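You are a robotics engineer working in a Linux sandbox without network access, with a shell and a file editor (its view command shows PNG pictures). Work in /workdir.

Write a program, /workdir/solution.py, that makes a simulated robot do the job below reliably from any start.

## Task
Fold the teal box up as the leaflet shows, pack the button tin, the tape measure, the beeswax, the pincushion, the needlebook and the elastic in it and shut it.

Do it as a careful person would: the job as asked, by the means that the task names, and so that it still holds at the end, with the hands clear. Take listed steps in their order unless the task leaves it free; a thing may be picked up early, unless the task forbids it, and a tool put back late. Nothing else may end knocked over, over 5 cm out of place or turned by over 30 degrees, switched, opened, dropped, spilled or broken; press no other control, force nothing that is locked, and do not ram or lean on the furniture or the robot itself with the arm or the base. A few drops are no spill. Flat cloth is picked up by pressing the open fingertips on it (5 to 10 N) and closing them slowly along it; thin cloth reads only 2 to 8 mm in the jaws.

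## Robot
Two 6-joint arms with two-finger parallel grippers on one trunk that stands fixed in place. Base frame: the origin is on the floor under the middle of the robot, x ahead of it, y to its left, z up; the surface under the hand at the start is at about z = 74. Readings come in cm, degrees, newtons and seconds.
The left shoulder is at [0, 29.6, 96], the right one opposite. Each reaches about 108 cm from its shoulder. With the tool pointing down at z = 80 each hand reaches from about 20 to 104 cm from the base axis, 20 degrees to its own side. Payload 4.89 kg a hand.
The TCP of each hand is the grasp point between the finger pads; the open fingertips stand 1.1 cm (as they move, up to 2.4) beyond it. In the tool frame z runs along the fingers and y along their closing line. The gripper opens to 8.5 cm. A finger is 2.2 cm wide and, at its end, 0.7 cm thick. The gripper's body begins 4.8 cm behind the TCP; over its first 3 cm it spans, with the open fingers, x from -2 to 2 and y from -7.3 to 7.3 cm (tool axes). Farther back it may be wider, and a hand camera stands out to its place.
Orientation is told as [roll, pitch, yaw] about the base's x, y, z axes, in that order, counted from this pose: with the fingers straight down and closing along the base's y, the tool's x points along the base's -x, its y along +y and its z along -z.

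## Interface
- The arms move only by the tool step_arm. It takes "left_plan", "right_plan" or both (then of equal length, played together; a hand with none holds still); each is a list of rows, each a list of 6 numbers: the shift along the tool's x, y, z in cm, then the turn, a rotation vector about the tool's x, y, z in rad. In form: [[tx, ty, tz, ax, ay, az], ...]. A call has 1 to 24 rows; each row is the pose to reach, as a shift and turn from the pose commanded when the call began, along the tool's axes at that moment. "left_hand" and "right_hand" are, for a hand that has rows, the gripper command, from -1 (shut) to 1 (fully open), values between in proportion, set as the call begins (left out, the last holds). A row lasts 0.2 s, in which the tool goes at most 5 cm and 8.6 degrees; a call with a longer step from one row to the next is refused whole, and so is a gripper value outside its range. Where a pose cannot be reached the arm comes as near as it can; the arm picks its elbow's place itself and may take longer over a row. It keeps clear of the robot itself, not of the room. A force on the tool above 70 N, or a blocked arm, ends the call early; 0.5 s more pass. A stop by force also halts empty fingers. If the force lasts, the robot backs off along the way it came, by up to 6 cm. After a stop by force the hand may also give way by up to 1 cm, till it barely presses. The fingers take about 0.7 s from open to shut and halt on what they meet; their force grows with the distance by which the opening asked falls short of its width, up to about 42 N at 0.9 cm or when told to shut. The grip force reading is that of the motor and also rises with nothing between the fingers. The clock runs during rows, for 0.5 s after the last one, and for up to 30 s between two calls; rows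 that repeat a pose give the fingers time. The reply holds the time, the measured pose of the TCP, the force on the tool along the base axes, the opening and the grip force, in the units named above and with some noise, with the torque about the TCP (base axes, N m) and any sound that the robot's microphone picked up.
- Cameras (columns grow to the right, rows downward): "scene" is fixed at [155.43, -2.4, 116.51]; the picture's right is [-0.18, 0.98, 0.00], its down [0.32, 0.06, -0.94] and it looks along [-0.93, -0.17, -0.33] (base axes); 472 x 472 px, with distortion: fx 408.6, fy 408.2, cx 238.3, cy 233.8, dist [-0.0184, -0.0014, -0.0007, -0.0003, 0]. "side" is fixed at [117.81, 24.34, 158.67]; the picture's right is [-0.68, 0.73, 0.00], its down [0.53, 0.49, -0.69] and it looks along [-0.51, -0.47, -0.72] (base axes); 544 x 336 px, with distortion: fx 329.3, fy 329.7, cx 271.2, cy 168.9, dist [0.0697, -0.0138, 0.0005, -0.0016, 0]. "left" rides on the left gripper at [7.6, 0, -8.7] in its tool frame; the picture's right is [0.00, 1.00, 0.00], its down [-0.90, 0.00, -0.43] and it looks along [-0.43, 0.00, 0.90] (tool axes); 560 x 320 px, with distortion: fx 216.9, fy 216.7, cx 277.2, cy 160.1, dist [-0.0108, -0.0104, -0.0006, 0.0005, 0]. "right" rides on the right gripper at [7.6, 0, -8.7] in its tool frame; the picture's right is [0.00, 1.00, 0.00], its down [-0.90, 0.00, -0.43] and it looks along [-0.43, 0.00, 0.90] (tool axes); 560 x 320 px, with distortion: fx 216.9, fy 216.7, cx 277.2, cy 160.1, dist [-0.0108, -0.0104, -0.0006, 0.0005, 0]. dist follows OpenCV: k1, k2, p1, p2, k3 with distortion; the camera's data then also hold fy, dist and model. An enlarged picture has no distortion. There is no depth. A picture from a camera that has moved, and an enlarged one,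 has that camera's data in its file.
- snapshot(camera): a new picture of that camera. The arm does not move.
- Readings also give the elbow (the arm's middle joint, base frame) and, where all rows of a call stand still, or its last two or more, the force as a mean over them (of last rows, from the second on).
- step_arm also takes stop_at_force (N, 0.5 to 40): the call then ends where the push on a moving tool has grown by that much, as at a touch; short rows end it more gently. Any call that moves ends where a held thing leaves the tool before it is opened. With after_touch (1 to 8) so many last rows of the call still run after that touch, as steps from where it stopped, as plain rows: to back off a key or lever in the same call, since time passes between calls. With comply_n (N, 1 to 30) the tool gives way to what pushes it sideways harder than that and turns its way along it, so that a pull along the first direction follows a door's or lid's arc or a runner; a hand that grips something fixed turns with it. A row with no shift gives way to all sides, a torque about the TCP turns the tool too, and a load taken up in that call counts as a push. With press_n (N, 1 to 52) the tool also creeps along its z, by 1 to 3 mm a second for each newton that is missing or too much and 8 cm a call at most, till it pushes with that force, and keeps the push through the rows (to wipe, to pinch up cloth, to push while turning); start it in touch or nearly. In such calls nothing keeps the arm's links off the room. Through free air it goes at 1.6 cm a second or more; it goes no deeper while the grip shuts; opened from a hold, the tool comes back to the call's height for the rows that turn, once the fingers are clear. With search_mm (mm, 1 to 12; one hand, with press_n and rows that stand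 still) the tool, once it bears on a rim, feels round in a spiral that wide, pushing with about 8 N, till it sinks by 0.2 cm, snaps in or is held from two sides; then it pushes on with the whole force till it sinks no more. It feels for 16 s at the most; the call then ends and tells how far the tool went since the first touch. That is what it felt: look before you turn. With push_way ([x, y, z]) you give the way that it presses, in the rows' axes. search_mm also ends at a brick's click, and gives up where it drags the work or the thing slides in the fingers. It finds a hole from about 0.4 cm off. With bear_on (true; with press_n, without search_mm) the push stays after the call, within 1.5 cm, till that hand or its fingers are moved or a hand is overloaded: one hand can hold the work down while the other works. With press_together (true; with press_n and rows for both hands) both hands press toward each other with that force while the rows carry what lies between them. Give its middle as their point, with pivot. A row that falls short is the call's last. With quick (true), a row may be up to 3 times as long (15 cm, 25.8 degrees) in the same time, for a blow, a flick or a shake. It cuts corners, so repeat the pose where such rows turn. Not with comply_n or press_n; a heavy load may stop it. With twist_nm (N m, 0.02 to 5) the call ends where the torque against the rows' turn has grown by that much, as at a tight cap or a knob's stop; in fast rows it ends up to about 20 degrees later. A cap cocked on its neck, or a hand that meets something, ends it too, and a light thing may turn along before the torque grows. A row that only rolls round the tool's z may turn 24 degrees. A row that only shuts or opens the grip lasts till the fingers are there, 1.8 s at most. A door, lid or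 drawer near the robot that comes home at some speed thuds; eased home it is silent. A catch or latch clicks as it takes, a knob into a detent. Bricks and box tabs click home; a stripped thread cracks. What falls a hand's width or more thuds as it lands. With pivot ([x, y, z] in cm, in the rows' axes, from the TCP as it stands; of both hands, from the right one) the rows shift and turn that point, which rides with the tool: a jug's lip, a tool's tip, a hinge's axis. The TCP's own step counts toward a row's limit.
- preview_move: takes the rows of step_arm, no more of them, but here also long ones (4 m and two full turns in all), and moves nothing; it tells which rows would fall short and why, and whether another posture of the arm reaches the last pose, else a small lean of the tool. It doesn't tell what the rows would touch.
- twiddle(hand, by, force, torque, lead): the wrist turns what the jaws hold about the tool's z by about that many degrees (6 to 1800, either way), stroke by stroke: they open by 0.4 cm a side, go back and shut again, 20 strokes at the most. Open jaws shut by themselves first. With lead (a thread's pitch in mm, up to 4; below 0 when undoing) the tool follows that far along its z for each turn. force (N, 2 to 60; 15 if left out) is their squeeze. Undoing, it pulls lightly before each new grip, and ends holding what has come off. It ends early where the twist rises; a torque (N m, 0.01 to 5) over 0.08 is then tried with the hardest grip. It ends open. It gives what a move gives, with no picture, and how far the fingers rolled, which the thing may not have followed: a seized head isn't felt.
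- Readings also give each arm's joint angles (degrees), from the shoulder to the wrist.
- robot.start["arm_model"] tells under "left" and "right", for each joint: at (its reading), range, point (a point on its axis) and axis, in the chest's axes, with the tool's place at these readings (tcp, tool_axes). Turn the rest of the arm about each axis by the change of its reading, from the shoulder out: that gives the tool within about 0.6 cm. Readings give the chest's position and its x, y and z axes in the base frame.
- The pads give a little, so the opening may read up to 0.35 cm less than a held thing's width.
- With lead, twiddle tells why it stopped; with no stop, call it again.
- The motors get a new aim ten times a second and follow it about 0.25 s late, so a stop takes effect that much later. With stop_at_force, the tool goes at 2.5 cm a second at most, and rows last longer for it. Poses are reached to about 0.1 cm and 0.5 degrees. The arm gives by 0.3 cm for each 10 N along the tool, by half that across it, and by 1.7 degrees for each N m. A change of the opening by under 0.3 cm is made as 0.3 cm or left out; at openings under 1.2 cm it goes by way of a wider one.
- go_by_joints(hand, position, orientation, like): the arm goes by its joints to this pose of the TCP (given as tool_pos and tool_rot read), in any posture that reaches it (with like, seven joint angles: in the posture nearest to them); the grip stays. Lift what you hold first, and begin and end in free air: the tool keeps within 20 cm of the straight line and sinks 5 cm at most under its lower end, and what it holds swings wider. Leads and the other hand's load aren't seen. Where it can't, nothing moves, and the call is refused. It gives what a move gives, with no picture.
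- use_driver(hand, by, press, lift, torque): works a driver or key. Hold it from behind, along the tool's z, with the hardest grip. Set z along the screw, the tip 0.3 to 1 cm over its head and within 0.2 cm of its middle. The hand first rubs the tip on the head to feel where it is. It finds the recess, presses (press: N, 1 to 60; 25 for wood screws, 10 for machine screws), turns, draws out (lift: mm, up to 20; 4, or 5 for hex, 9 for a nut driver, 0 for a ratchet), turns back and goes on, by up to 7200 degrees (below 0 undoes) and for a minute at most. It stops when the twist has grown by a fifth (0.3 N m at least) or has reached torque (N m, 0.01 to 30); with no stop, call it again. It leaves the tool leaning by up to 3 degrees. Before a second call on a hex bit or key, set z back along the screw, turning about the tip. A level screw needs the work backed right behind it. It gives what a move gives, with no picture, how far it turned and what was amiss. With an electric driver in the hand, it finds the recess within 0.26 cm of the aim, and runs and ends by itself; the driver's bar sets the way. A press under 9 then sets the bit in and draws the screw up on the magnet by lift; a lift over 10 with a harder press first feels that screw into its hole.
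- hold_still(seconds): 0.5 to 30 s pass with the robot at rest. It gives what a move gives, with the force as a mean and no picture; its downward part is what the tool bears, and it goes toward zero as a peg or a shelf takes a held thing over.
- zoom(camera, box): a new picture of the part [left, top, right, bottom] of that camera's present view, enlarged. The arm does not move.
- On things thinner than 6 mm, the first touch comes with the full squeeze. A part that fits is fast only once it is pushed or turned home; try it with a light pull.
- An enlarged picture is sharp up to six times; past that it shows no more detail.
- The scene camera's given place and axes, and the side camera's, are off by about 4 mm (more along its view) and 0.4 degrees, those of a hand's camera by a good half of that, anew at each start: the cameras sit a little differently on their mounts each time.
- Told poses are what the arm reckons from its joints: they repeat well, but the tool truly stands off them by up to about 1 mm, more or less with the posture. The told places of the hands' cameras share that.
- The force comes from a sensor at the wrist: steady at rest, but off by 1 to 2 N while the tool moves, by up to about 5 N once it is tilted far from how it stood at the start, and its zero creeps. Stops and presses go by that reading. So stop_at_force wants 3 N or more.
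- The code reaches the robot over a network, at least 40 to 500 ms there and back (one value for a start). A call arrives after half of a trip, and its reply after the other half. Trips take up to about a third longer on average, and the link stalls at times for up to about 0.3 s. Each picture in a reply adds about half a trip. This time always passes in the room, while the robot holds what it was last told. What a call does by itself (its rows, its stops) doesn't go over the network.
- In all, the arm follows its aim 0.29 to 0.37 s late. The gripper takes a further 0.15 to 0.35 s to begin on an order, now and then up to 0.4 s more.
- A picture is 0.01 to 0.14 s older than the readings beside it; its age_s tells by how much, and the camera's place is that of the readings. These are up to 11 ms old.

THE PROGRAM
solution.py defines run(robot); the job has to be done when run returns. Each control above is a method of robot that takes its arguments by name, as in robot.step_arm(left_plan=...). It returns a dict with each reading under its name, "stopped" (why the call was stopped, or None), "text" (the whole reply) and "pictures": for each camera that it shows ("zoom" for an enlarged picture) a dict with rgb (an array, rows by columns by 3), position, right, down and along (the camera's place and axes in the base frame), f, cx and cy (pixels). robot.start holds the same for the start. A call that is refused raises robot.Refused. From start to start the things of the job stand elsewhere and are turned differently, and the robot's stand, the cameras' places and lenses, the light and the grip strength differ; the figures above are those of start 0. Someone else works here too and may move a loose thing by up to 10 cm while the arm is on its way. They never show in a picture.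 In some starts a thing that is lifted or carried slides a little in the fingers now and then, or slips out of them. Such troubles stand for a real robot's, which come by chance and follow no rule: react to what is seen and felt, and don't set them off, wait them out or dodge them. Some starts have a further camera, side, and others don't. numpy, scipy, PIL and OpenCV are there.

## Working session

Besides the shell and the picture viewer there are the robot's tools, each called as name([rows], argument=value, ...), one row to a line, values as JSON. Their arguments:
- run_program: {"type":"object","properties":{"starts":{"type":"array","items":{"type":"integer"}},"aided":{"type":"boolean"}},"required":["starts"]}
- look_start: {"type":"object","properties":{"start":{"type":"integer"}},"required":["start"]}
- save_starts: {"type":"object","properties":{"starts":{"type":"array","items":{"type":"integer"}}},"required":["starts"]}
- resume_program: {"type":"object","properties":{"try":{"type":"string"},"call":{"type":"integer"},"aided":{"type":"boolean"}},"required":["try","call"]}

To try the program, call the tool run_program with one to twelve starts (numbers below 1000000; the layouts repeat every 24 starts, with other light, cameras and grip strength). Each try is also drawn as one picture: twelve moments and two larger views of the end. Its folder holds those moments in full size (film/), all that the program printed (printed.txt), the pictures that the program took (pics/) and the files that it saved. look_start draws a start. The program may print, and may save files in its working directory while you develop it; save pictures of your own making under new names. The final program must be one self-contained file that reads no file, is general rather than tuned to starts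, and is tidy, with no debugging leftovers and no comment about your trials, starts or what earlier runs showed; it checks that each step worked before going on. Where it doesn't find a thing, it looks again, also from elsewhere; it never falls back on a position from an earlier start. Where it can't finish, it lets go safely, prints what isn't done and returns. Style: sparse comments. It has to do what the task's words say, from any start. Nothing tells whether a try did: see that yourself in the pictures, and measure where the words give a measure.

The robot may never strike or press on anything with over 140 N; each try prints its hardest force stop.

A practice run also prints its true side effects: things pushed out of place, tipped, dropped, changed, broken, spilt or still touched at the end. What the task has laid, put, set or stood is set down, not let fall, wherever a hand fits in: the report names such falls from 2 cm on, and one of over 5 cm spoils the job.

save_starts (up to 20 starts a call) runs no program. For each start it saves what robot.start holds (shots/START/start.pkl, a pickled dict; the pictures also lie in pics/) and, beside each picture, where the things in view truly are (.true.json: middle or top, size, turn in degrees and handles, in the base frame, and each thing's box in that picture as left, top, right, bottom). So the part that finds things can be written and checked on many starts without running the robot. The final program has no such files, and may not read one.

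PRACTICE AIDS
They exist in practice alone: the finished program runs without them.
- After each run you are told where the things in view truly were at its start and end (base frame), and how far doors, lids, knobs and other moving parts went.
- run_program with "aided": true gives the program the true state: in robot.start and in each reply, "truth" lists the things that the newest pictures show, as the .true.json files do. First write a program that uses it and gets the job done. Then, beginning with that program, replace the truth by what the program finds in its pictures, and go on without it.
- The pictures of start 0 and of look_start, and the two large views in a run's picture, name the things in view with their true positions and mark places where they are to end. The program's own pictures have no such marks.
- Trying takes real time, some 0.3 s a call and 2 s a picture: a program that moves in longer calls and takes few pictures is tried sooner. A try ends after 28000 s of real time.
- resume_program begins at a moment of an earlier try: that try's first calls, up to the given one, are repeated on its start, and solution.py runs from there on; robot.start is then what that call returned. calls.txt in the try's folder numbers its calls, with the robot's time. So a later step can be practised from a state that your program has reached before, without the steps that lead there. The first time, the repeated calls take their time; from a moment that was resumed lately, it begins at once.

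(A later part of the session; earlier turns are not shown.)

View /workdir/dev/m0.png

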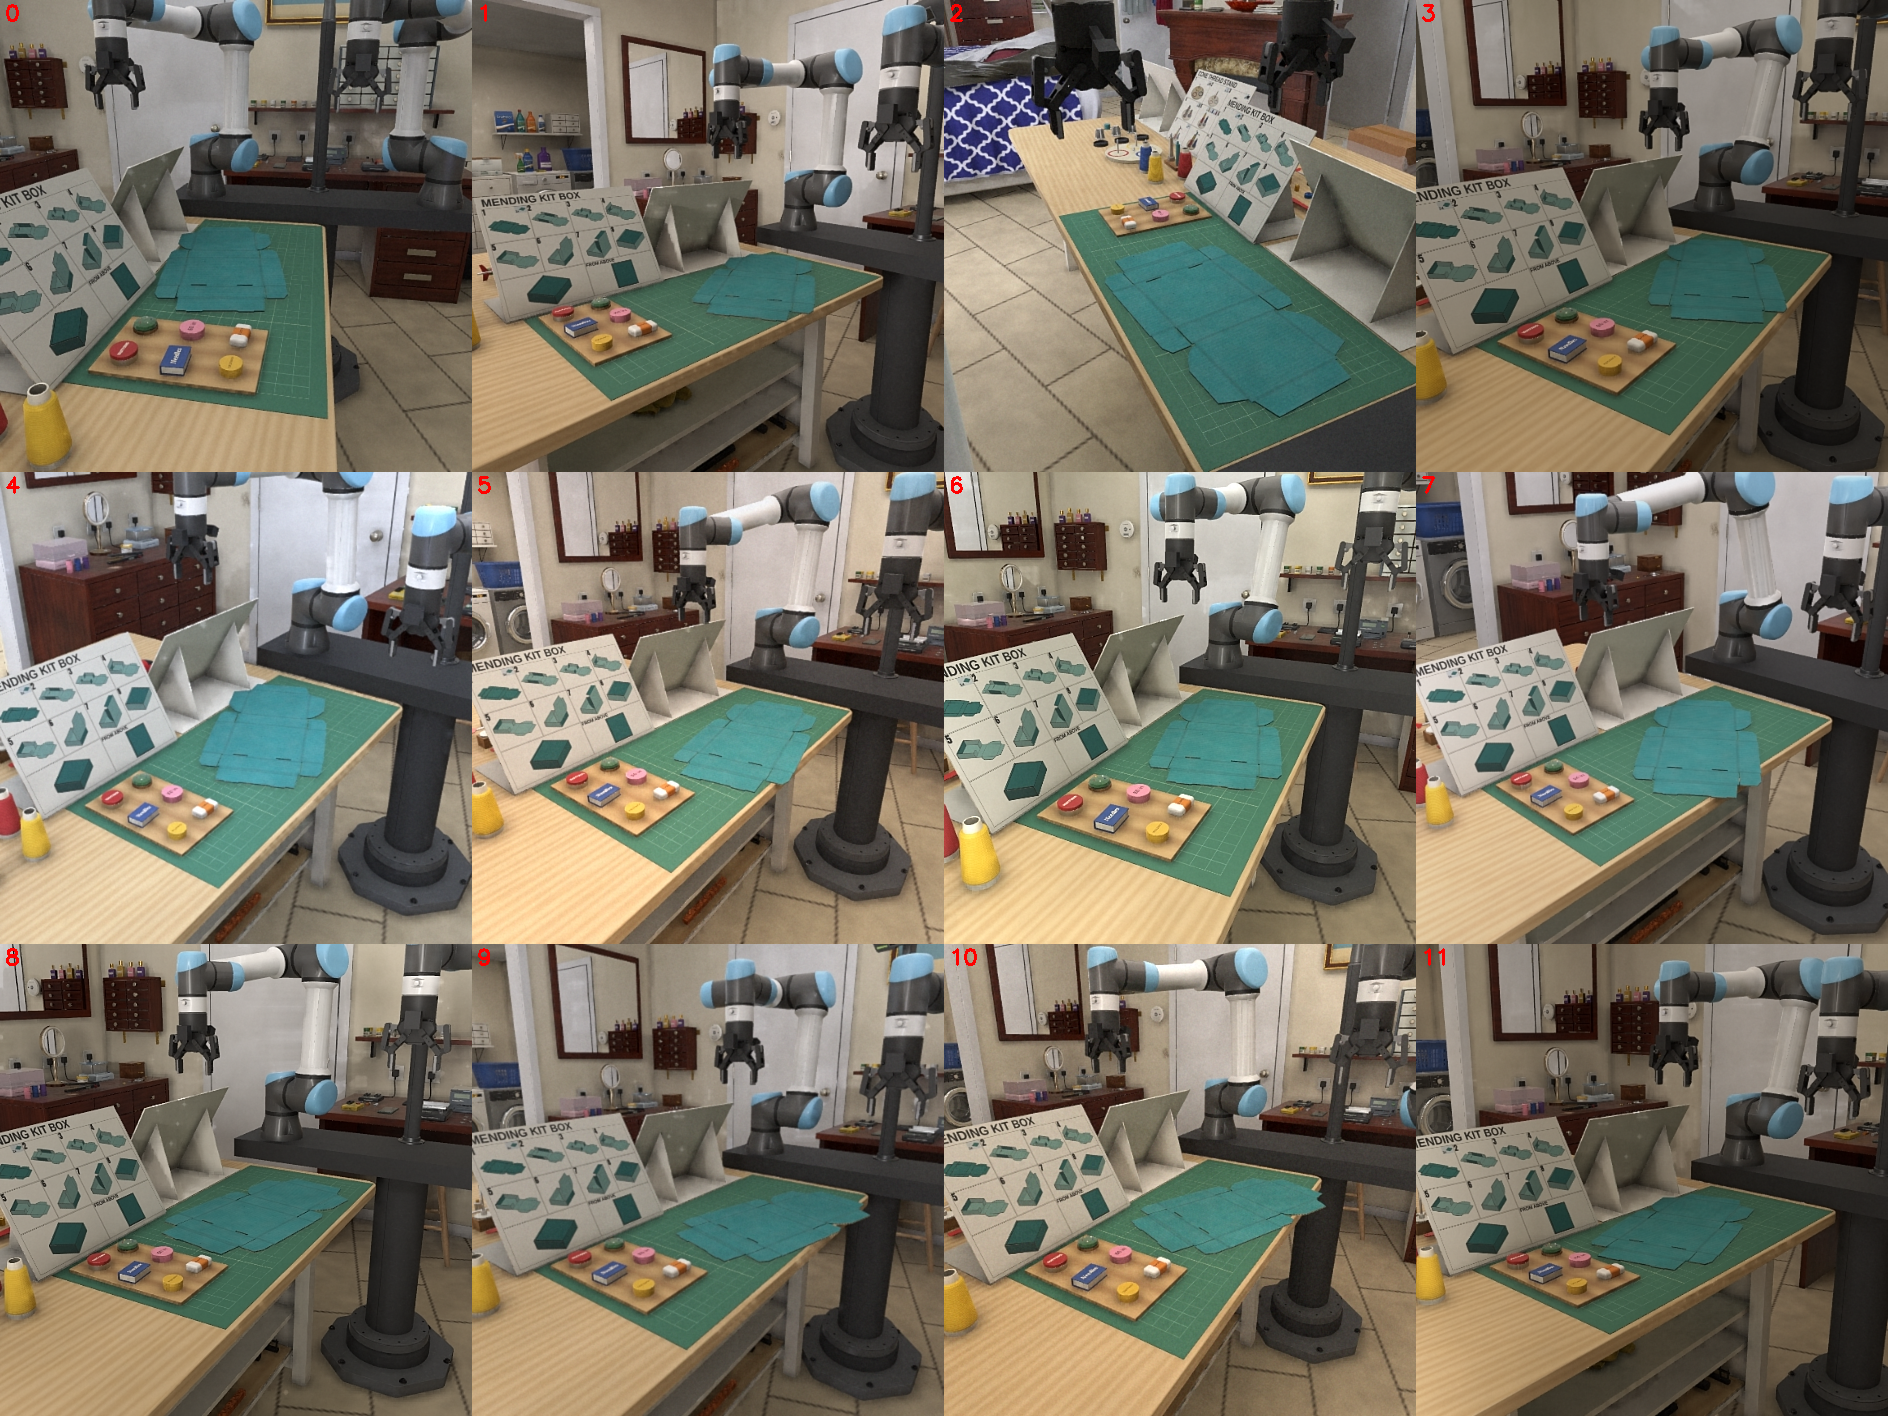

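View /workdir/dev/m1.png

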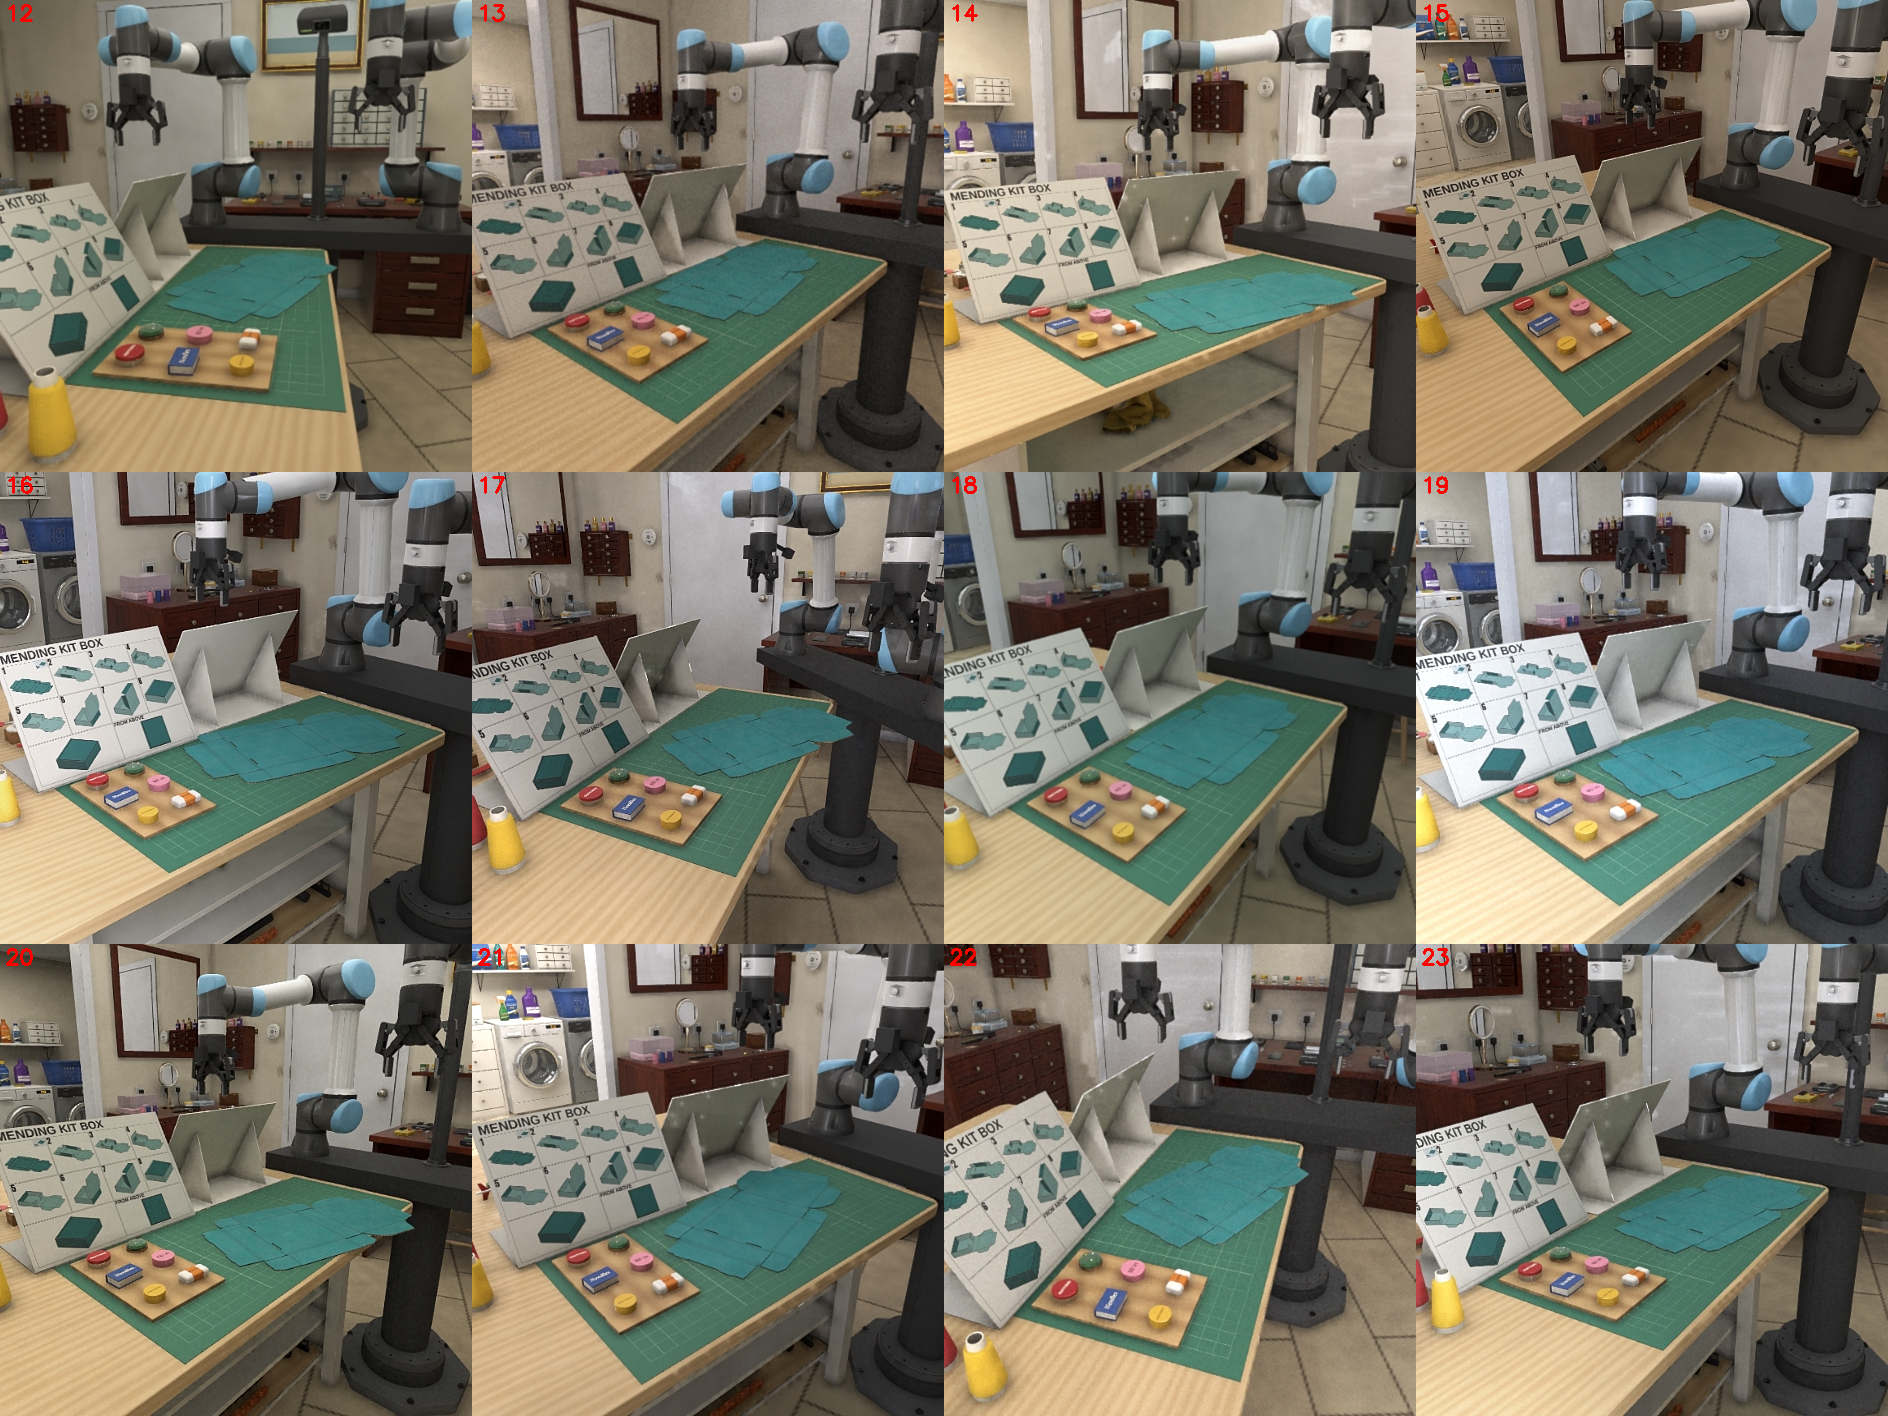

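```bash
cd /workdir; cat > solution.py <<'E'
import numpy as np, cv2
def run(robot):
    def z(cam,box,name):
        r=robot.zoom(camera=cam,box=box)
        p=r['pictures']['zoom']
        print(name,p['rgb'].shape,{k:v for k,v in p.items() if k!='rgb'})
        cv2.imwrite(name+'.png',p['rgb'][:,:,::-1])
    z('scene',[0,170,210,340],'leaf_all')
    for i,b in enumerate([[0,190,70,260],[45,185,115,255],[85,180,155,250],[115,175,185,245],[5,235,75,305],[60,220,130,290],[100,210,170,280],[125,205,195,275],[40,265,110,335],[130,240,200,310]]):
        z('scene',b,'leaf%d'%i)
    z('scene',[180,250,420,350],'blank')
    print(robot.start.get('truth'))
E
```

```text
(no output)
```

run_program(starts=[14], aided=true)

```text
start 14: the program ran to its end; ended at 2 s after 12 calls; force stops 0; side effects: none; picture: runs/004_start14/film.png
truly, at the start (base frame, cm): teal box middle [64.0, -13.4, 74.3], turned 78.0 degrees; button tin middle [102.0, -31.0, 75.9], turned -180.0 degrees; teal box inside top [63.9, -13.4, 74.4], turned 78.0 degrees; tape measure middle [93.0, -22.0, 75.8], turned -180.0 degrees; beeswax middle [102.0, -13.0, 75.8], turned -180.0 degrees; pincushion middle [93.0, -31.0, 75.9], turned -180.0 degrees; needlebook middle [102.0, -22.0, 75.8], turned -176.0 degrees; elastic middle [93.0, -13.0, 75.8], turned 177.0 degrees; helicopter leaflet middle [48.0, -48.9, 87.3], turned 0.0 degrees; lower rotor middle [62.5, -62.3, 74.7], turned 0.0 degrees; teal box right back ear middle [55.5, 0.9, 74.3], turned to 0.0 degrees (shut 90.0, open 0.0); helicopter frame middle [56.5, -68.5, 75.8], turned 0.0 degrees; teal box left side middle [61.5, -25.5, 74.3], turned to 0.0 degrees (shut 90.0, open 0.0); teal box right lid wing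 middle [44.4, 2.2, 74.3], turned to 0.0 degrees (shut 90.0, open 0.0); teal box right side middle [66.6, -1.4, 74.3], turned to 0.0 degrees (shut 90.0, open 0.0); teal box left back ear middle [50.5, -23.1, 74.3], turned to 0.0 degrees (shut 90.0, open 0.0)
truly, at the end (base frame, cm): teal box middle [64.0, -13.4, 74.3], turned 78.0 degrees; button tin middle [102.0, -31.0, 75.9], turned -180.0 degrees; teal box inside top [63.9, -13.4, 74.4], turned 78.0 degrees; tape measure middle [93.0, -22.0, 75.8], turned -180.0 degrees; beeswax middle [102.0, -13.0, 75.8], turned -180.0 degrees; pincushion middle [93.0, -31.0, 75.9], turned -180.0 degrees; needlebook middle [102.0, -22.0, 75.8], turned -176.0 degrees; elastic middle [93.0, -13.0, 75.8], turned 177.0 degrees; helicopter leaflet middle [48.0, -48.9, 87.3], turned 0.0 degrees; lower rotor middle [62.5, -62.3, 74.7], turned 0.0 degrees; teal box right back ear middle [55.5, 0.9, 74.3], turned to 0.0 degrees (shut 90.0, open 0.0); helicopter frame middle [56.5, -68.5, 75.8], turned 0.0 degrees; teal box left side middle [61.5, -25.5, 74.3], turned to 0.0 degrees (shut 90.0, open 0.0); teal box right lid wing middle [44.4, 2.2, 74.3], turned to 0.0 degrees (shut 90.0, open 0.0); teal box right side middle [66.6, -1.4, 74.3], turned to 0.0 degrees (shut 90.0, open 0.0); teal box left back ear middle [50.5, -23.1, 74.3], turned to 0.0 degrees (shut 90.0, open 0.0)
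truly, parts that move: teal box right back ear turns from 90 (shut) to 0 (open) degrees: 0 at the start, 0 to 0 on the way, 0 at the end; teal box left side turns from 90 (shut) to 0 (open) degrees: 0 at the start, 0 to 0 on the way, 0 at the end; teal box right lid wing turns from 90 (shut) to 0 (open) degrees: 0 at the start, 0 to 0 on the way, 0 at the end; teal box right side turns from 90 (shut) to 0 (open) degrees: 0 at the start, 0 to 0 on the way, 0 at the end; teal box left back ear turns from 90 (shut) to 0 (open) degrees: 0 at the start, 0 to 0 on the way, 0 at the end
.7218, -0.1975]), 'f': 1102.5, 'cx': 114.3, 'cy': 105.5, 'age_s': 0.083}
[{'name': 'teal box', 'centre': [64.0, -13.4, 74.3], 'size': [19.3, 17.3, 0.3], 'yaw': 78.0, 'tilt': 0, 'foot_top_z': [74.1, 74.4]}, {'name': 'button tin', 'centre': [102.0, -31.0, 75.9], 'size': [4.6, 4.5, 1.9], 'yaw': -180.0, 'tilt': 0, 'foot_top_z': [74.9, 76.8]}, {'name': 'teal box inside', 'top': [63.9, -13.4, 74.4], 'size': [16.6, 13.6], 'yaw': 78.0}, {'name': 'tape measure', 'centre': [93.0, -22.0, 75.8], 'size': [4.6, 4.5, 1.7], 'yaw': -180.0, 'tilt': 0, 'foot_top_z': [74.9, 76.6]}, {'name': 'beeswax', 'centre': [102.0, -13.0, 75.8], 'size': [3.8, 3.7, 1.7], 'yaw': -180.0, 'tilt': 0, 'foot_top_z': [74.9, 76.6]}, {'name': 'pincushion', 'centre': [93.0, -31.0, 75.9], 'size': [4.6, 4.5, 2.0], 'yaw': -180.0, 'tilt': 0, 'foot_top_z': [74.9, 76.9]}, {'name': 'needlebook', 'centre': [102.0, -22.0, 75.8], 'size': [5.6, 3.8, 1.7], 'yaw': -176.0, 'tilt': 0, 'foot_top_z': [74.9, 76.6]}, {'name': 'elastic', 'centre': [93.0, -13.0, 75.8], 'size': [5.6, 3.0, 1.7], 'yaw': 177.0, 'tilt': 0, 'foot_top_z': [74.9, 76.6]}, {'name': 'helicopter leaflet', 'centre': [48.0, -48.9, 87.3], 'size': [42.0, 19.3, 26.5], 'yaw': 0.0, 'tilt': 0,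 'foot_top_z': [74.0, 100.5]}, {'name': 'lower rotor', 'centre': [62.5, -62.3, 74.7], 'size': [26.8, 2.6, 1.4], 'yaw': 0.0, 'tilt': 0, 'foot_top_z': [74.0, 75.4]}, {'name': 'teal box right back ear', 'centre': [55.5, 0.9, 74.3], 'handles': [[53.2, 1.0, 74.3]], 'moves': 'turns', 'axis': [0.21, 0.98, 0.0], 'pivot': [58.4, 0.4, 74.3], 'now': 0.0, 'shut_open': [90.0, 0.0]}, {'name': 'helicopter frame', 'centre': [56.5, -68.5, 75.8], 'size': [21.4, 4.7, 3.6], 'yaw': 0.0, 'tilt': 0, 'foot_top_z': [74.0, 77.6]}, {'name': 'teal box left side', 'centre': [61.5, -25.5, 74.3], 'moves': 'turns', 'axis': [-0.98, 0.21, 0.0], 'pivot': [62.1, -22.9, 74.3], 'now': 0.0, 'shut_open': [90.0, 0.0]}, {'name': 'teal box right lid wing', 'centre': [44.4, 2.2, 74.3], 'handles': [[43.5, 4.1, 74.3]], 'moves': 'turns', 'axis': [0.98, -0.21, 0.0], 'pivot': [44.3, 0.1, 74.3], 'now': 0.0, 'shut_open': [90.0, 0.0]}, {'name': 'teal box right side', 'centre': [66.6, -1.4, 74.3], 'moves': 'turns', 'axis': [0.98, -0.21, 0.0], 'pivot': [66.0, -4.0, 74.3], 'now': 0.0, 'shut_open': [90.0, 0.0]}, {'name': 'teal box left back ear', 'centre': [50.5, -23.1, 74.3], 'handles': [[48.5, -21.6, 74.3]], 'moves': 'turns', 'axis': [0.21, 0.98, 0.0], 'pivot': [53.4, -23.8, 74.3], 'now': 0.0, 'shut_open': [90.0, 0.0]}]
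```

```bash
cd /workdir; ls -R runs/004_start14; cat runs/004_start14/printed.txt | cut -c1-300; cat runs/004_start14/calls.txt
```

```text
runs/004_start14:
blank.png
calls.txt
film
film.png
leaf0.png
leaf1.png
leaf2.png
leaf3.png
leaf4.png
leaf5.png
leaf6.png
leaf7.png
leaf8.png
leaf9.png
leaf_all.png
pics
printed.txt
solution.py

runs/004_start14/film:
00_0s.png
01_0s.png
02_0s.png
03_0s.png
04_0s.png
05_0s.png
06_2s.png
07_2s.png
08_2s.png
09_2s.png
10_2s.png
11_2s.png

runs/004_start14/pics:
000_left.json
000_left.png
000_right.json
000_right.png
000_scene.json
000_scene.png
000_side.json
000_side.png
001_zoom.json
001_zoom.png
002_zoom.json
002_zoom.png
003_zoom.json
003_zoom.png
004_zoom.json
004_zoom.png
005_zoom.json
005_zoom.png
006_zoom.json
006_zoom.png
007_zoom.json
007_zoom.png
008_zoom.json
008_zoom.png
009_zoom.json
009_zoom.png
010_zoom.json
010_zoom.png
011_zoom.json
011_zoom.png
012_zoom.json
012_zoom.png
leaf_all (472, 472, 3) {'position': array([154.9 ,  70.56, 115.68]), 'right': array([-0.7363,  0.6767,  0.    ]), 'down': array([ 0.1336,  0.1454, -0.9803]), 'along': array([-0.6634, -0.7218, -0.1975]), 'f': 1257.4, 'cx': 535.1, 'cy': 188.0, 'age_s': 0.074}
leaf0 (472, 472, 3) {'position': array([154.9 ,  70.56, 115.68]), 'right': array([-0.7363,  0.6767,  0.    ]), 'down': array([ 0.1336,  0.1454, -0.9803]), 'along': array([-0.6634, -0.7218, -0.1975]), 'f': 3765.0, 'cx': 1600.9, 'cy': 294.6, 'age_s': 0.054}
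leaf1 (472, 472, 3) {'position': array([154.9 ,  70.56, 115.68]), 'right': array([-0.7363,  0.6767,  0.    ]), 'down': array([ 0.1336,  0.1454, -0.9803]), 'along': array([-0.6634, -0.7218, -0.1975]), 'f': 3773.8, 'cx': 1300.5, 'cy': 328.3, 'age_s': 0.09}
leaf2 (472, 472, 3) {'position': array([154.9 ,  70.56, 115.68]), 'right': array([-0.7363,  0.6767,  0.    ]), 'down': array([ 0.1336,  0.1454, -0.9803]), 'along': array([-0.6634, -0.7218, -0.1975]), 'f': 3782.5, 'cx': 1032.7, 'cy': 362.3, 'age_s': 0.08}
leaf3 (472, 472, 3) {'position': array([154.9 ,  70.56, 115.68]), 'right': array([-0.7363,  0.6767,  0.    ]), 'down': array([ 0.1336,  0.1454, -0.9803]), 'along': array([-0.6634, -0.7218, -0.1975]), 'f': 3782.5, 'cx': 830.4, 'cy': 396.2, 'age_s': 0.116}
leaf4 (472, 472, 3) {'position': array([154.9 ,  70.56, 115.68]), 'right': array([-0.7363,  0.6767,  0.    ]), 'down': array([ 0.1336,  0.1454, -0.9803]), 'along': array([-0.6634, -0.7218, -0.1975]), 'f': 3760.7, 'cx': 1565.8, 'cy': -7.8, 'age_s': 0.076}
leaf5 (472, 472, 3) {'position': array([154.9 ,  70.56, 115.68]), 'right': array([-0.7363,  0.6767,  0.    ]), 'down': array([ 0.1336,  0.1454, -0.9803]), 'along': array([-0.6634, -0.7218, -0.1975]), 'f': 3773.8, 'cx': 1199.4, 'cy': 92.9, 'age_s': 0.112}
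leaf6 (472, 472, 3) {'position': array([154.9 ,  70.56, 115.68]), 'right': array([-0.7363,  0.6767,  0.    ]), 'down': array([ 0.1336,  0.1454, -0.9803]), 'along': array([-0.6634, -0.7218, -0.1975]), 'f': 3782.5, 'cx': 931.9, 'cy': 160.0, 'age_s': 0.082}
leaf7 (472, 472, 3) {'position': array([154.9 ,  70.56, 115.68]), 'right': array([-0.7363,  0.6767,  0.    ]), 'down': array([ 0.1336,  0.1454, -0.9803]), 'along': array([-0.6634, -0.7218, -0.1975]), 'f': 3782.5, 'cx': 763.2, 'cy': 194.0, 'age_s': 0.108}
leaf8 (472, 472, 3) {'position': array([154.9 ,  70.56, 115.68]), 'right': array([-0.7363,  0.6767,  0.    ]), 'down': array([ 0.1336,  0.1454, -0.9803]), 'along': array([-0.6634, -0.7218, -0.1975]), 'f': 3765.0, 'cx': 1331.9, 'cy': -209.4, 'age_s': 0.087}
leaf9 (472, 472, 3) {'position': array([154.9 ,  70.56, 115.68]), 'right': array([-0.7363,  0.6767,  0.    ]), 'down': array([ 0.1336,  0.1454, -0.9803]), 'along': array([-0.6634, -0.7218, -0.1975]), 'f': 3778.1, 'cx': 728.9, 'cy': -41.7, 'age_s': 0.057}
blank (472, 472, 3) {'position': array([154.9 ,  70.56, 115.68]), 'right': array([-0.7363,  0.6767,  0.    ]), 'down': array([ 0.1336,  0.1454, -0.9803]), 'along': array([-0.6634, -0.7218, -0.1975]), 'f': 1102.5, 'cx': 114.3, 'cy': 105.5, 'age_s': 0.083}
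[{'name': 'teal box', 'centre': [64.0, -13.4, 74.3], 'size': [19.3, 17.3, 0.3], 'yaw': 78.0, 'tilt': 0, 'foot_top_z': [74.1, 74.4]}, {'name': 'button tin', 'centre': [102.0, -31.0, 75.9], 'size': [4.6, 4.5, 1.9], 'yaw': -180.0, 'tilt': 0, 'foot_top_z': [74.9, 76.8]}, {'name': 'teal box inside', 'top
1 0.1 s zoom
2 0.3 s zoom
3 0.5 s zoom
4 0.7 s zoom
5 0.8 s zoom
6 1.0 s zoom
7 1.1 s zoom
8 1.3 s zoom
9 1.5 s zoom
10 1.7 s zoom
11 1.8 s zoom
12 2.0 s zoom
```

```bash
cd /workdir/runs/004_start14; python3 -c "
import cv2,numpy as np
I=[cv2.imread(f'leaf{i}.png') for i in range(10)]
cv2.imwrite('/workdir/dev/l1.png',np.vstack([np.hstack(I[0:4]),np.hstack(I[4:8])]))
cv2.imwrite('/workdir/dev/l2.png',np.hstack([I[8],I[9],cv2.imread('leaf_all.png'),cv2.imread('blank.png')]))
"
```

```text
(no output)
```

View /workdir/dev/l1.png

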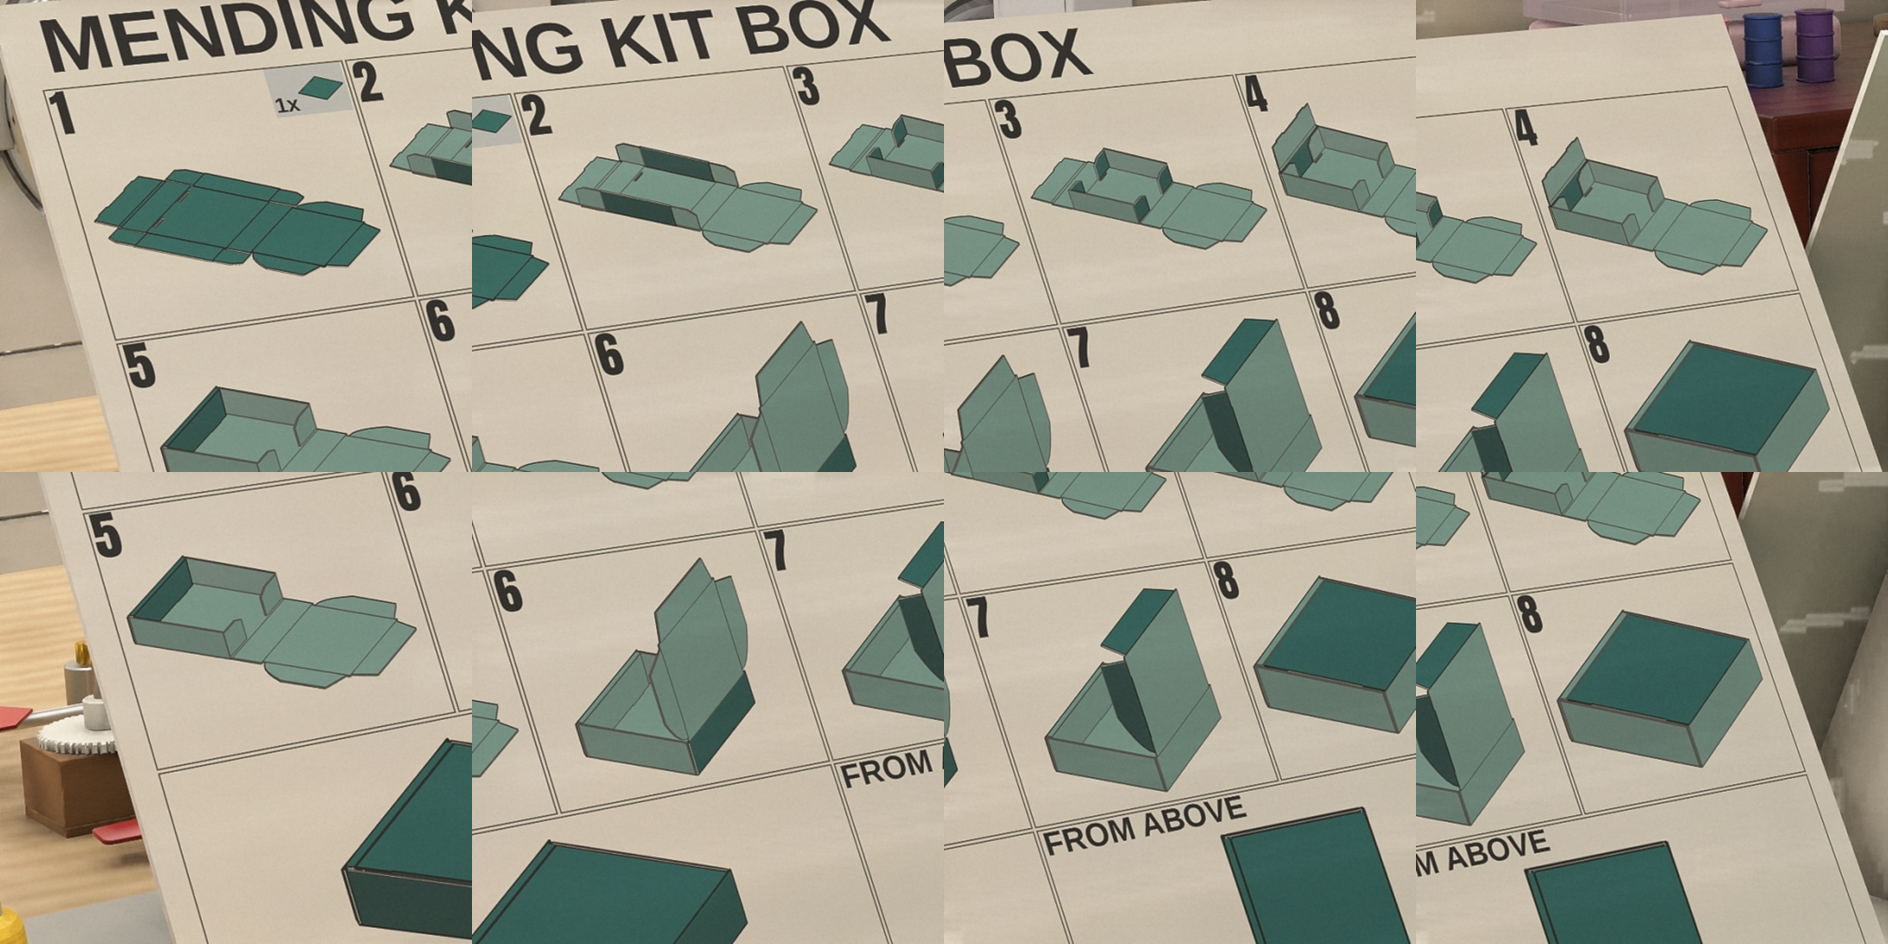

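View /workdir/dev/l2.png

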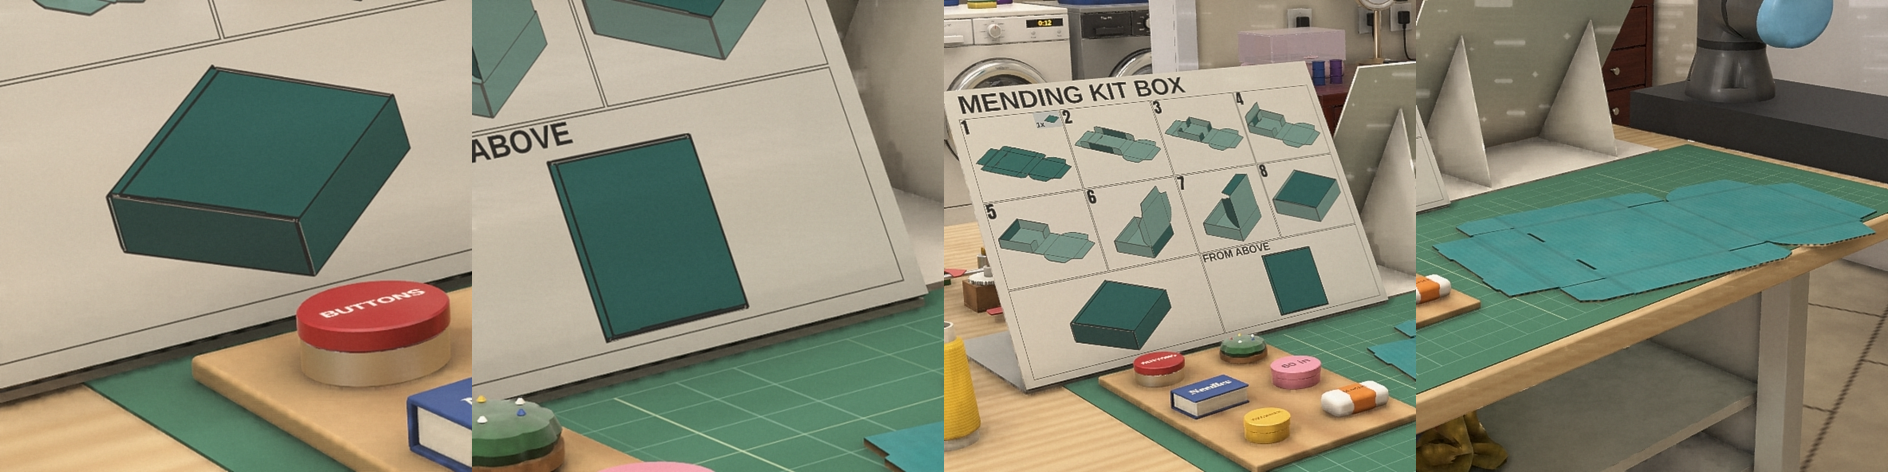

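```bash
cd /workdir; cat > dev/geo.py <<'E'
import json,glob,numpy as np,collections
acc=collections.defaultdict(list)
for s in range(24):
    th={}
    for f in glob.glob(f'shots/{s}/pics/*.true.json'):
        for t in json.load(open(f))['things']: th[t['name']]=t
    b=th['teal box']; a=np.radians(b['yaw']-90); c=np.array(b['centre'])
    R=np.array([[np.cos(a),-np.sin(a),0],[np.sin(a),np.cos(a),0],[0,0,1]])
    for n,t in th.items():
        if 'moves' in t:
            acc[n].append(np.r_[R.T@(t['centre']-c),R.T@(t['pivot']-c),R.T@t['axis'],R.T@(t['handles'][0]-c) if 'handles' in t else [0,0,0],t['shut_open']])
        if 'inside' in n: acc[n].append(R.T@(t['top']-c))
np.set_printoptions(precision=2,suppress=True,linewidth=200)
for n,v in acc.items(): print(n,len(v),np.mean(v,0))
E
python3 dev/geo.py
cat > solution.py <<'E'
import numpy as np, cv2
from scipy.spatial.transform import Rotation as Rot
R0=np.diag([-1.,1,-1])
def rot(rpy): return Rot.from_euler('xyz',rpy,degrees=True).as_matrix()@R0
def run(robot):
    st=[robot.start]
    def go(h,p,rpy):
        r=st[0]; p0=np.array(r[h+'_tool_pos']); Ra=rot(r[h+'_tool_rot'])
        d=Ra.T@(np.array(p)-p0); w=Rot.from_matrix(Ra.T@rot(rpy)).as_rotvec()
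        n=int(max(np.linalg.norm(d)/4,np.linalg.norm(w)/0.13))+1
        rows=[list(np.r_[d,w]*(i+1)/n) for i in range(n)]
        st[0]=robot.step_arm(**{h+'_plan':rows})
        print(st[0]['text'], list(st[0]['pictures']), list(st[0]))
    def z(cam,box,name):
        r=robot.zoom(camera=cam,box=box)
        p=r['pictures']['zoom']
        print(name,p['rgb'].shape,{k:v for k,v in p.items() if k!='rgb'})
        cv2.imwrite(name+'.png',p['rgb'][:,:,::-1])
    go('right',[55,-50,112],[0,0,0])
    go('left',[54,-13,112],[0,25.4,0])
    r=robot.snapshot(camera='left'); print(r['text'],list(r))
    z('left',[140,0,420,160],'top0')
    z('left',[140,120,420,280],'top1')
    go('left',[54,-13,112],[0,0,-90])
    r=robot.snapshot(camera='left')
    go('left',[54,-13,108],[25.4,0,-90])
    r=robot.snapshot(camera='left')
E
```

```text
teal box inside 24 [-0.16  0.    0.12]
teal box left back ear 21 [-11.25 -12.32   0.02  -8.31 -12.38   0.02  -0.     1.    -0.   -13.5  -11.26   0.02  90.     0.  ]
teal box left lid wing 16 [-22.46 -11.28   0.04 -22.12  -9.22   0.04  -1.    -0.     0.   -23.7  -12.93   0.07  90.     0.  ]
teal box left side 21 [  0.   -12.32   0.01   0.01  -9.65   0.01  -1.    -0.     0.     0.     0.     0.    90.     0.  ]
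teal box right back ear 16 [-11.26  12.29  -0.01  -8.31  12.39  -0.01  -0.     1.     0.   -13.52  11.86  -0.01  90.     0.  ]
teal box back wall 13 [-11.31  -0.03   0.02  -8.64  -0.01   0.    -0.     1.    -0.     0.     0.     0.    90.     0.  ]
teal box right front ear 6 [11.27 12.31  0.    8.35 12.37  0.    0.   -1.    0.   13.52 11.88  0.   90.    0.  ]
teal box lid 9 [-22.12  -0.06   0.06 -13.95  -0.02   0.04  -0.     1.    -0.     0.     0.     0.    90.     0.  ]
teal box right side 17 [ 0.01 12.33  0.    0.01  9.64  0.    1.    0.    0.    0.    0.    0.   90.    0.  ]
teal box lid flap 3 [-32.46  -0.15   0.1  -30.25  -0.09   0.1   -0.     1.     0.   -33.99  -0.15   0.1   90.     0.  ]
teal box front wall 4 [11.32 -0.01  0.    8.63 -0.05  0.   -0.   -1.    0.    0.    0.    0.   90.    0.  ]
teal box right lid wing 13 [-22.47  11.23   0.   -22.12   9.17   0.     1.     0.     0.   -23.71  12.87   0.    90.     0.  ]
teal box left front ear 10 [ 11.29 -12.29   0.01   8.36 -12.37   0.01   0.    -1.     0.    13.56 -11.23   0.01  90.     0.  ]
```

run_program(starts=[14], aided=true)

```text
start 14: the program ran to its end; ended at 9 s after 9 calls; force stops 0; side effects: none; picture: runs/005_start14/film.png
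truly, at the start (base frame, cm): teal box middle [64.0, -13.4, 74.3], turned 78.0 degrees; button tin middle [102.0, -31.0, 75.9], turned -180.0 degrees; teal box inside top [63.9, -13.4, 74.4], turned 78.0 degrees; tape measure middle [93.0, -22.0, 75.8], turned -180.0 degrees; beeswax middle [102.0, -13.0, 75.8], turned -180.0 degrees; pincushion middle [93.0, -31.0, 75.9], turned -180.0 degrees; needlebook middle [102.0, -22.0, 75.8], turned -176.0 degrees; elastic middle [93.0, -13.0, 75.8], turned 177.0 degrees; helicopter leaflet middle [48.0, -48.9, 87.3], turned 0.0 degrees; lower rotor middle [62.5, -62.3, 74.7], turned 0.0 degrees; teal box right back ear middle [55.5, 0.9, 74.3], turned to 0.0 degrees (shut 90.0, open 0.0); helicopter frame middle [56.5, -68.5, 75.8], turned 0.0 degrees; teal box left side middle [61.5, -25.5, 74.3], turned to 0.0 degrees (shut 90.0, open 0.0); teal box right lid wing middle [44.4, 2.2, 74.3], turned to 0.0 degrees (shut 90.0, open 0.0); teal box right side middle [66.6, -1.4, 74.3], turned to 0.0 degrees (shut 90.0, open 0.0); teal box left back ear middle [50.5, -23.1, 74.3], turned to 0.0 degrees (shut 90.0, open 0.0)
truly, at the end (base frame, cm): teal box middle [64.0, -13.4, 74.3], turned 78.0 degrees; button tin middle [102.0, -31.0, 75.9], turned -180.0 degrees; teal box inside top [63.9, -13.4, 74.4], turned 78.0 degrees; tape measure middle [93.0, -22.0, 75.8], turned -180.0 degrees; beeswax middle [102.0, -13.0, 75.8], turned -180.0 degrees; pincushion middle [93.0, -31.0, 75.9], turned -180.0 degrees; needlebook middle [102.0, -22.0, 75.8], turned -176.0 degrees; elastic middle [93.0, -13.0, 75.8], turned 177.0 degrees; helicopter leaflet middle [48.0, -48.9, 87.3], turned 0.0 degrees; teal box back wall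 middle [53.0, -11.1, 74.3], turned to -0.0 degrees (shut 90.0, open 0.0); teal box left back ear middle [50.5, -23.1, 74.3], turned to 0.0 degrees (shut 90.0, open 0.0); teal box lid middle [42.4, -8.9, 74.3], turned to -0.0 degrees (shut 90.0, open 0.0); teal box right back ear middle [55.5, 0.9, 74.3], turned to 0.0 degrees (shut 90.0, open 0.0); teal box left side middle [61.5, -25.5, 74.3], turned to 0.0 degrees (shut 90.0, open 0.0); teal box left lid wing middle [39.7, -19.8, 74.3], turned to 0.0 degrees (shut 90.0, open 0.0); teal box right side middle [66.6, -1.4, 74.3], turned to 0.0 degrees (shut 90.0, open 0.0)
truly, parts that move: teal box right back ear turns from 90 (shut) to 0 (open) degrees: 0 at the start, 0 to 0 on the way, 0 at the end; teal box left side turns from 90 (shut) to 0 (open) degrees: 0 at the start, 0 to 0 on the way, 0 at the end; teal box right lid wing turns from 90 (shut) to 0 (open) degrees: 0 at the start, 0 to 0 on the way, 0 at the end; teal box right side turns from 90 (shut) to 0 (open) degrees: 0 at the start, 0 to 0 on the way, 0 at the end; teal box left back ear turns from 90 (shut) to 0 (open) degrees: 0 at the start, 0 to 0 on the way, 0 at the end; teal box back wall turns from 90 (shut) to 0 (open) degrees: -0 at the start, -0 to -0 on the way, -0 at the end; teal box lid turns from 90 (shut) to 0 (open) degrees: -0 at the start, -0 to -0 on the way, -0 at the end; teal box left lid wing turns from 90 (shut) to 0 (open) degrees: 0 at the start, 0 to 0 on the way, 0 at the end
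049,  0.0011]), 'along': array([ 1.1e-03, -8.0e-04, -1.0e+00]), 'f': 425.2, 'cx': 274.5, 'cy': 79.0, 'age_s': 0.02}
clock: 7.4
left_tool_pos: [54.05, -13.01, 112.0]
left_tool_rot: [-0.1, -0.2, -89.7]
left_ft_force: [0.4, -0.2, 0.2]
left_ft_torque: [0.02, 0.04, 0.0]
left_grip_width: 8.51
left_gripper_force: 0.1
left_joint angles: [38.2, 32.4, 0.0, 51.2, 83.7, 89.8, -51.4]
left_elbow: [23.5, 27.3, 131.91]
right_tool_pos: [55.04, -49.96, 111.99]
right_tool_rot: [0.0, 0.0, 0.0]
right_ft_force: [-0.3, -0.6, -0.2]
right_ft_torque: [0.08, -0.08, 0.0]
right_grip_width: 8.51
right_gripper_force: 0.0
right_joint angles: [-24.9, -1.7, 0.0, 95.1, 93.3, 90.0, -24.9]
right_elbow: [5.1, -40.78, 138.51]
left joints allow a turn about the tool's z of: [120.0, -220.0]
chest position: [0.01, -0.03, 95.99]
chest axes: [[1.0, 0.0, -0.0001], [0.0, 1.0, 0.0001], [0.0001, -0.0001, 1.0]] [] ['stopped', 'text', 'clock', 'left_tool_pos', 'left_tool_rot', 'left_ft_force', 'left_ft_torque', 'left_grip_width', 'left_gripper_force', 'left_joint angles', 'left_elbow', 'right_tool_pos', 'right_tool_rot', 'right_ft_force', 'right_ft_torque', 'right_grip_width', 'right_gripper_force', 'right_joint angles', 'right_elbow', "left joints allow a turn about the tool's z of", 'chest position', 'chest axes', 'truth', 'pictures']
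clock: 9.0
left_tool_pos: [54.04, -12.91, 108.08]
left_tool_rot: [25.2, 0.1, -89.9]
left_ft_force: [0.2, -0.1, 0.5]
left_ft_torque: [0.0, 0.01, 0.01]
left_grip_width: 8.51
left_gripper_force: 0.1
left_joint angles: [43.9, 24.3, 0.0, 77.5, 120.3, 107.3, -48.9]
left_elbow: [18.09, 29.41, 134.71]
right_tool_pos: [55.04, -49.95, 111.99]
right_tool_rot: [0.0, 0.0, 0.0]
right_ft_force: [-0.1, -0.5, -0.1]
right_ft_torque: [0.07, -0.03, 0.01]
right_grip_width: 8.51
right_gripper_force: 0.0
right_joint angles: [-24.9, -1.7, 0.0, 95.1, 93.3, 90.0, -24.9]
right_elbow: [5.1, -40.78, 138.51]
left joints allow a turn about the tool's z of: [120.0, -220.0]
chest position: [0.02, -0.02, 95.99]
chest axes: [[1.0, 0.0, -0.0001], [0.0, 1.0, 0.0], [0.0001, 0.0, 1.0]] [] ['stopped', 'text', 'clock', 'left_tool_pos', 'left_tool_rot', 'left_ft_force', 'left_ft_torque', 'left_grip_width', 'left_gripper_force', 'left_joint angles', 'left_elbow', 'right_tool_pos', 'right_tool_rot', 'right_ft_force', 'right_ft_torque', 'right_grip_width', 'right_gripper_force', 'right_joint angles', 'right_elbow', "left joints allow a turn about the tool's z of", 'chest position', 'chest axes', 'truth', 'pictures']
```

```bash
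cd /workdir/runs/005_start14; ls pics; python3 -c "
import cv2,numpy as np,glob
I=[cv2.imread(f) for f in sorted(glob.glob('pics/00[1-9]*.png'))]
print([i.shape for i in I])
I=[cv2.resize(i,(840,480),interpolation=cv2.INTER_CUBIC) for i in I]+[np.zeros((480,840,3),np.uint8)]
cv2.imwrite('/workdir/dev/l1.png',np.vstack([np.hstack(I[0:2]),np.hstack(I[2:4]),np.hstack(I[4:6])]))
"
```

```text
000_left.json
000_left.png
000_right.json
000_right.png
000_scene.json
000_scene.png
000_side.json
000_side.png
003_left.json
003_left.png
004_zoom.json
004_zoom.png
005_zoom.json
005_zoom.png
008_left.json
008_left.png
010_left.json
010_left.png
[(320, 560, 3), (318, 560, 3), (318, 560, 3), (320, 560, 3)]Traceback (most recent call last):
  File "<string>", line 6, in <module>
    cv2.imwrite('/workdir/dev/l1.png',np.vstack([np.hstack(I[0:2]),np.hstack(I[2:4]),np.hstack(I[4:6])]))
                                      ~~~~~~~~~^^^^^^^^^^^^^^^^^^^^^^^^^^^^^^^^^^^^^^^^^^^^^^^^^^^^^^^^^
    return _nx.concatenate(arrs, 0, dtype=dtype, casting=casting)
           ~~~~~~~~~~~~~~~^^^^^^^^^^^^^^^^^^^^^^^^^^^^^^^^^^^^^^^
ValueError: all the input array dimensions except for the concatenation axis must match exactly, but along dimension 1, the array at index 0 has size 1680 and the array at index 2 has size 840
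```

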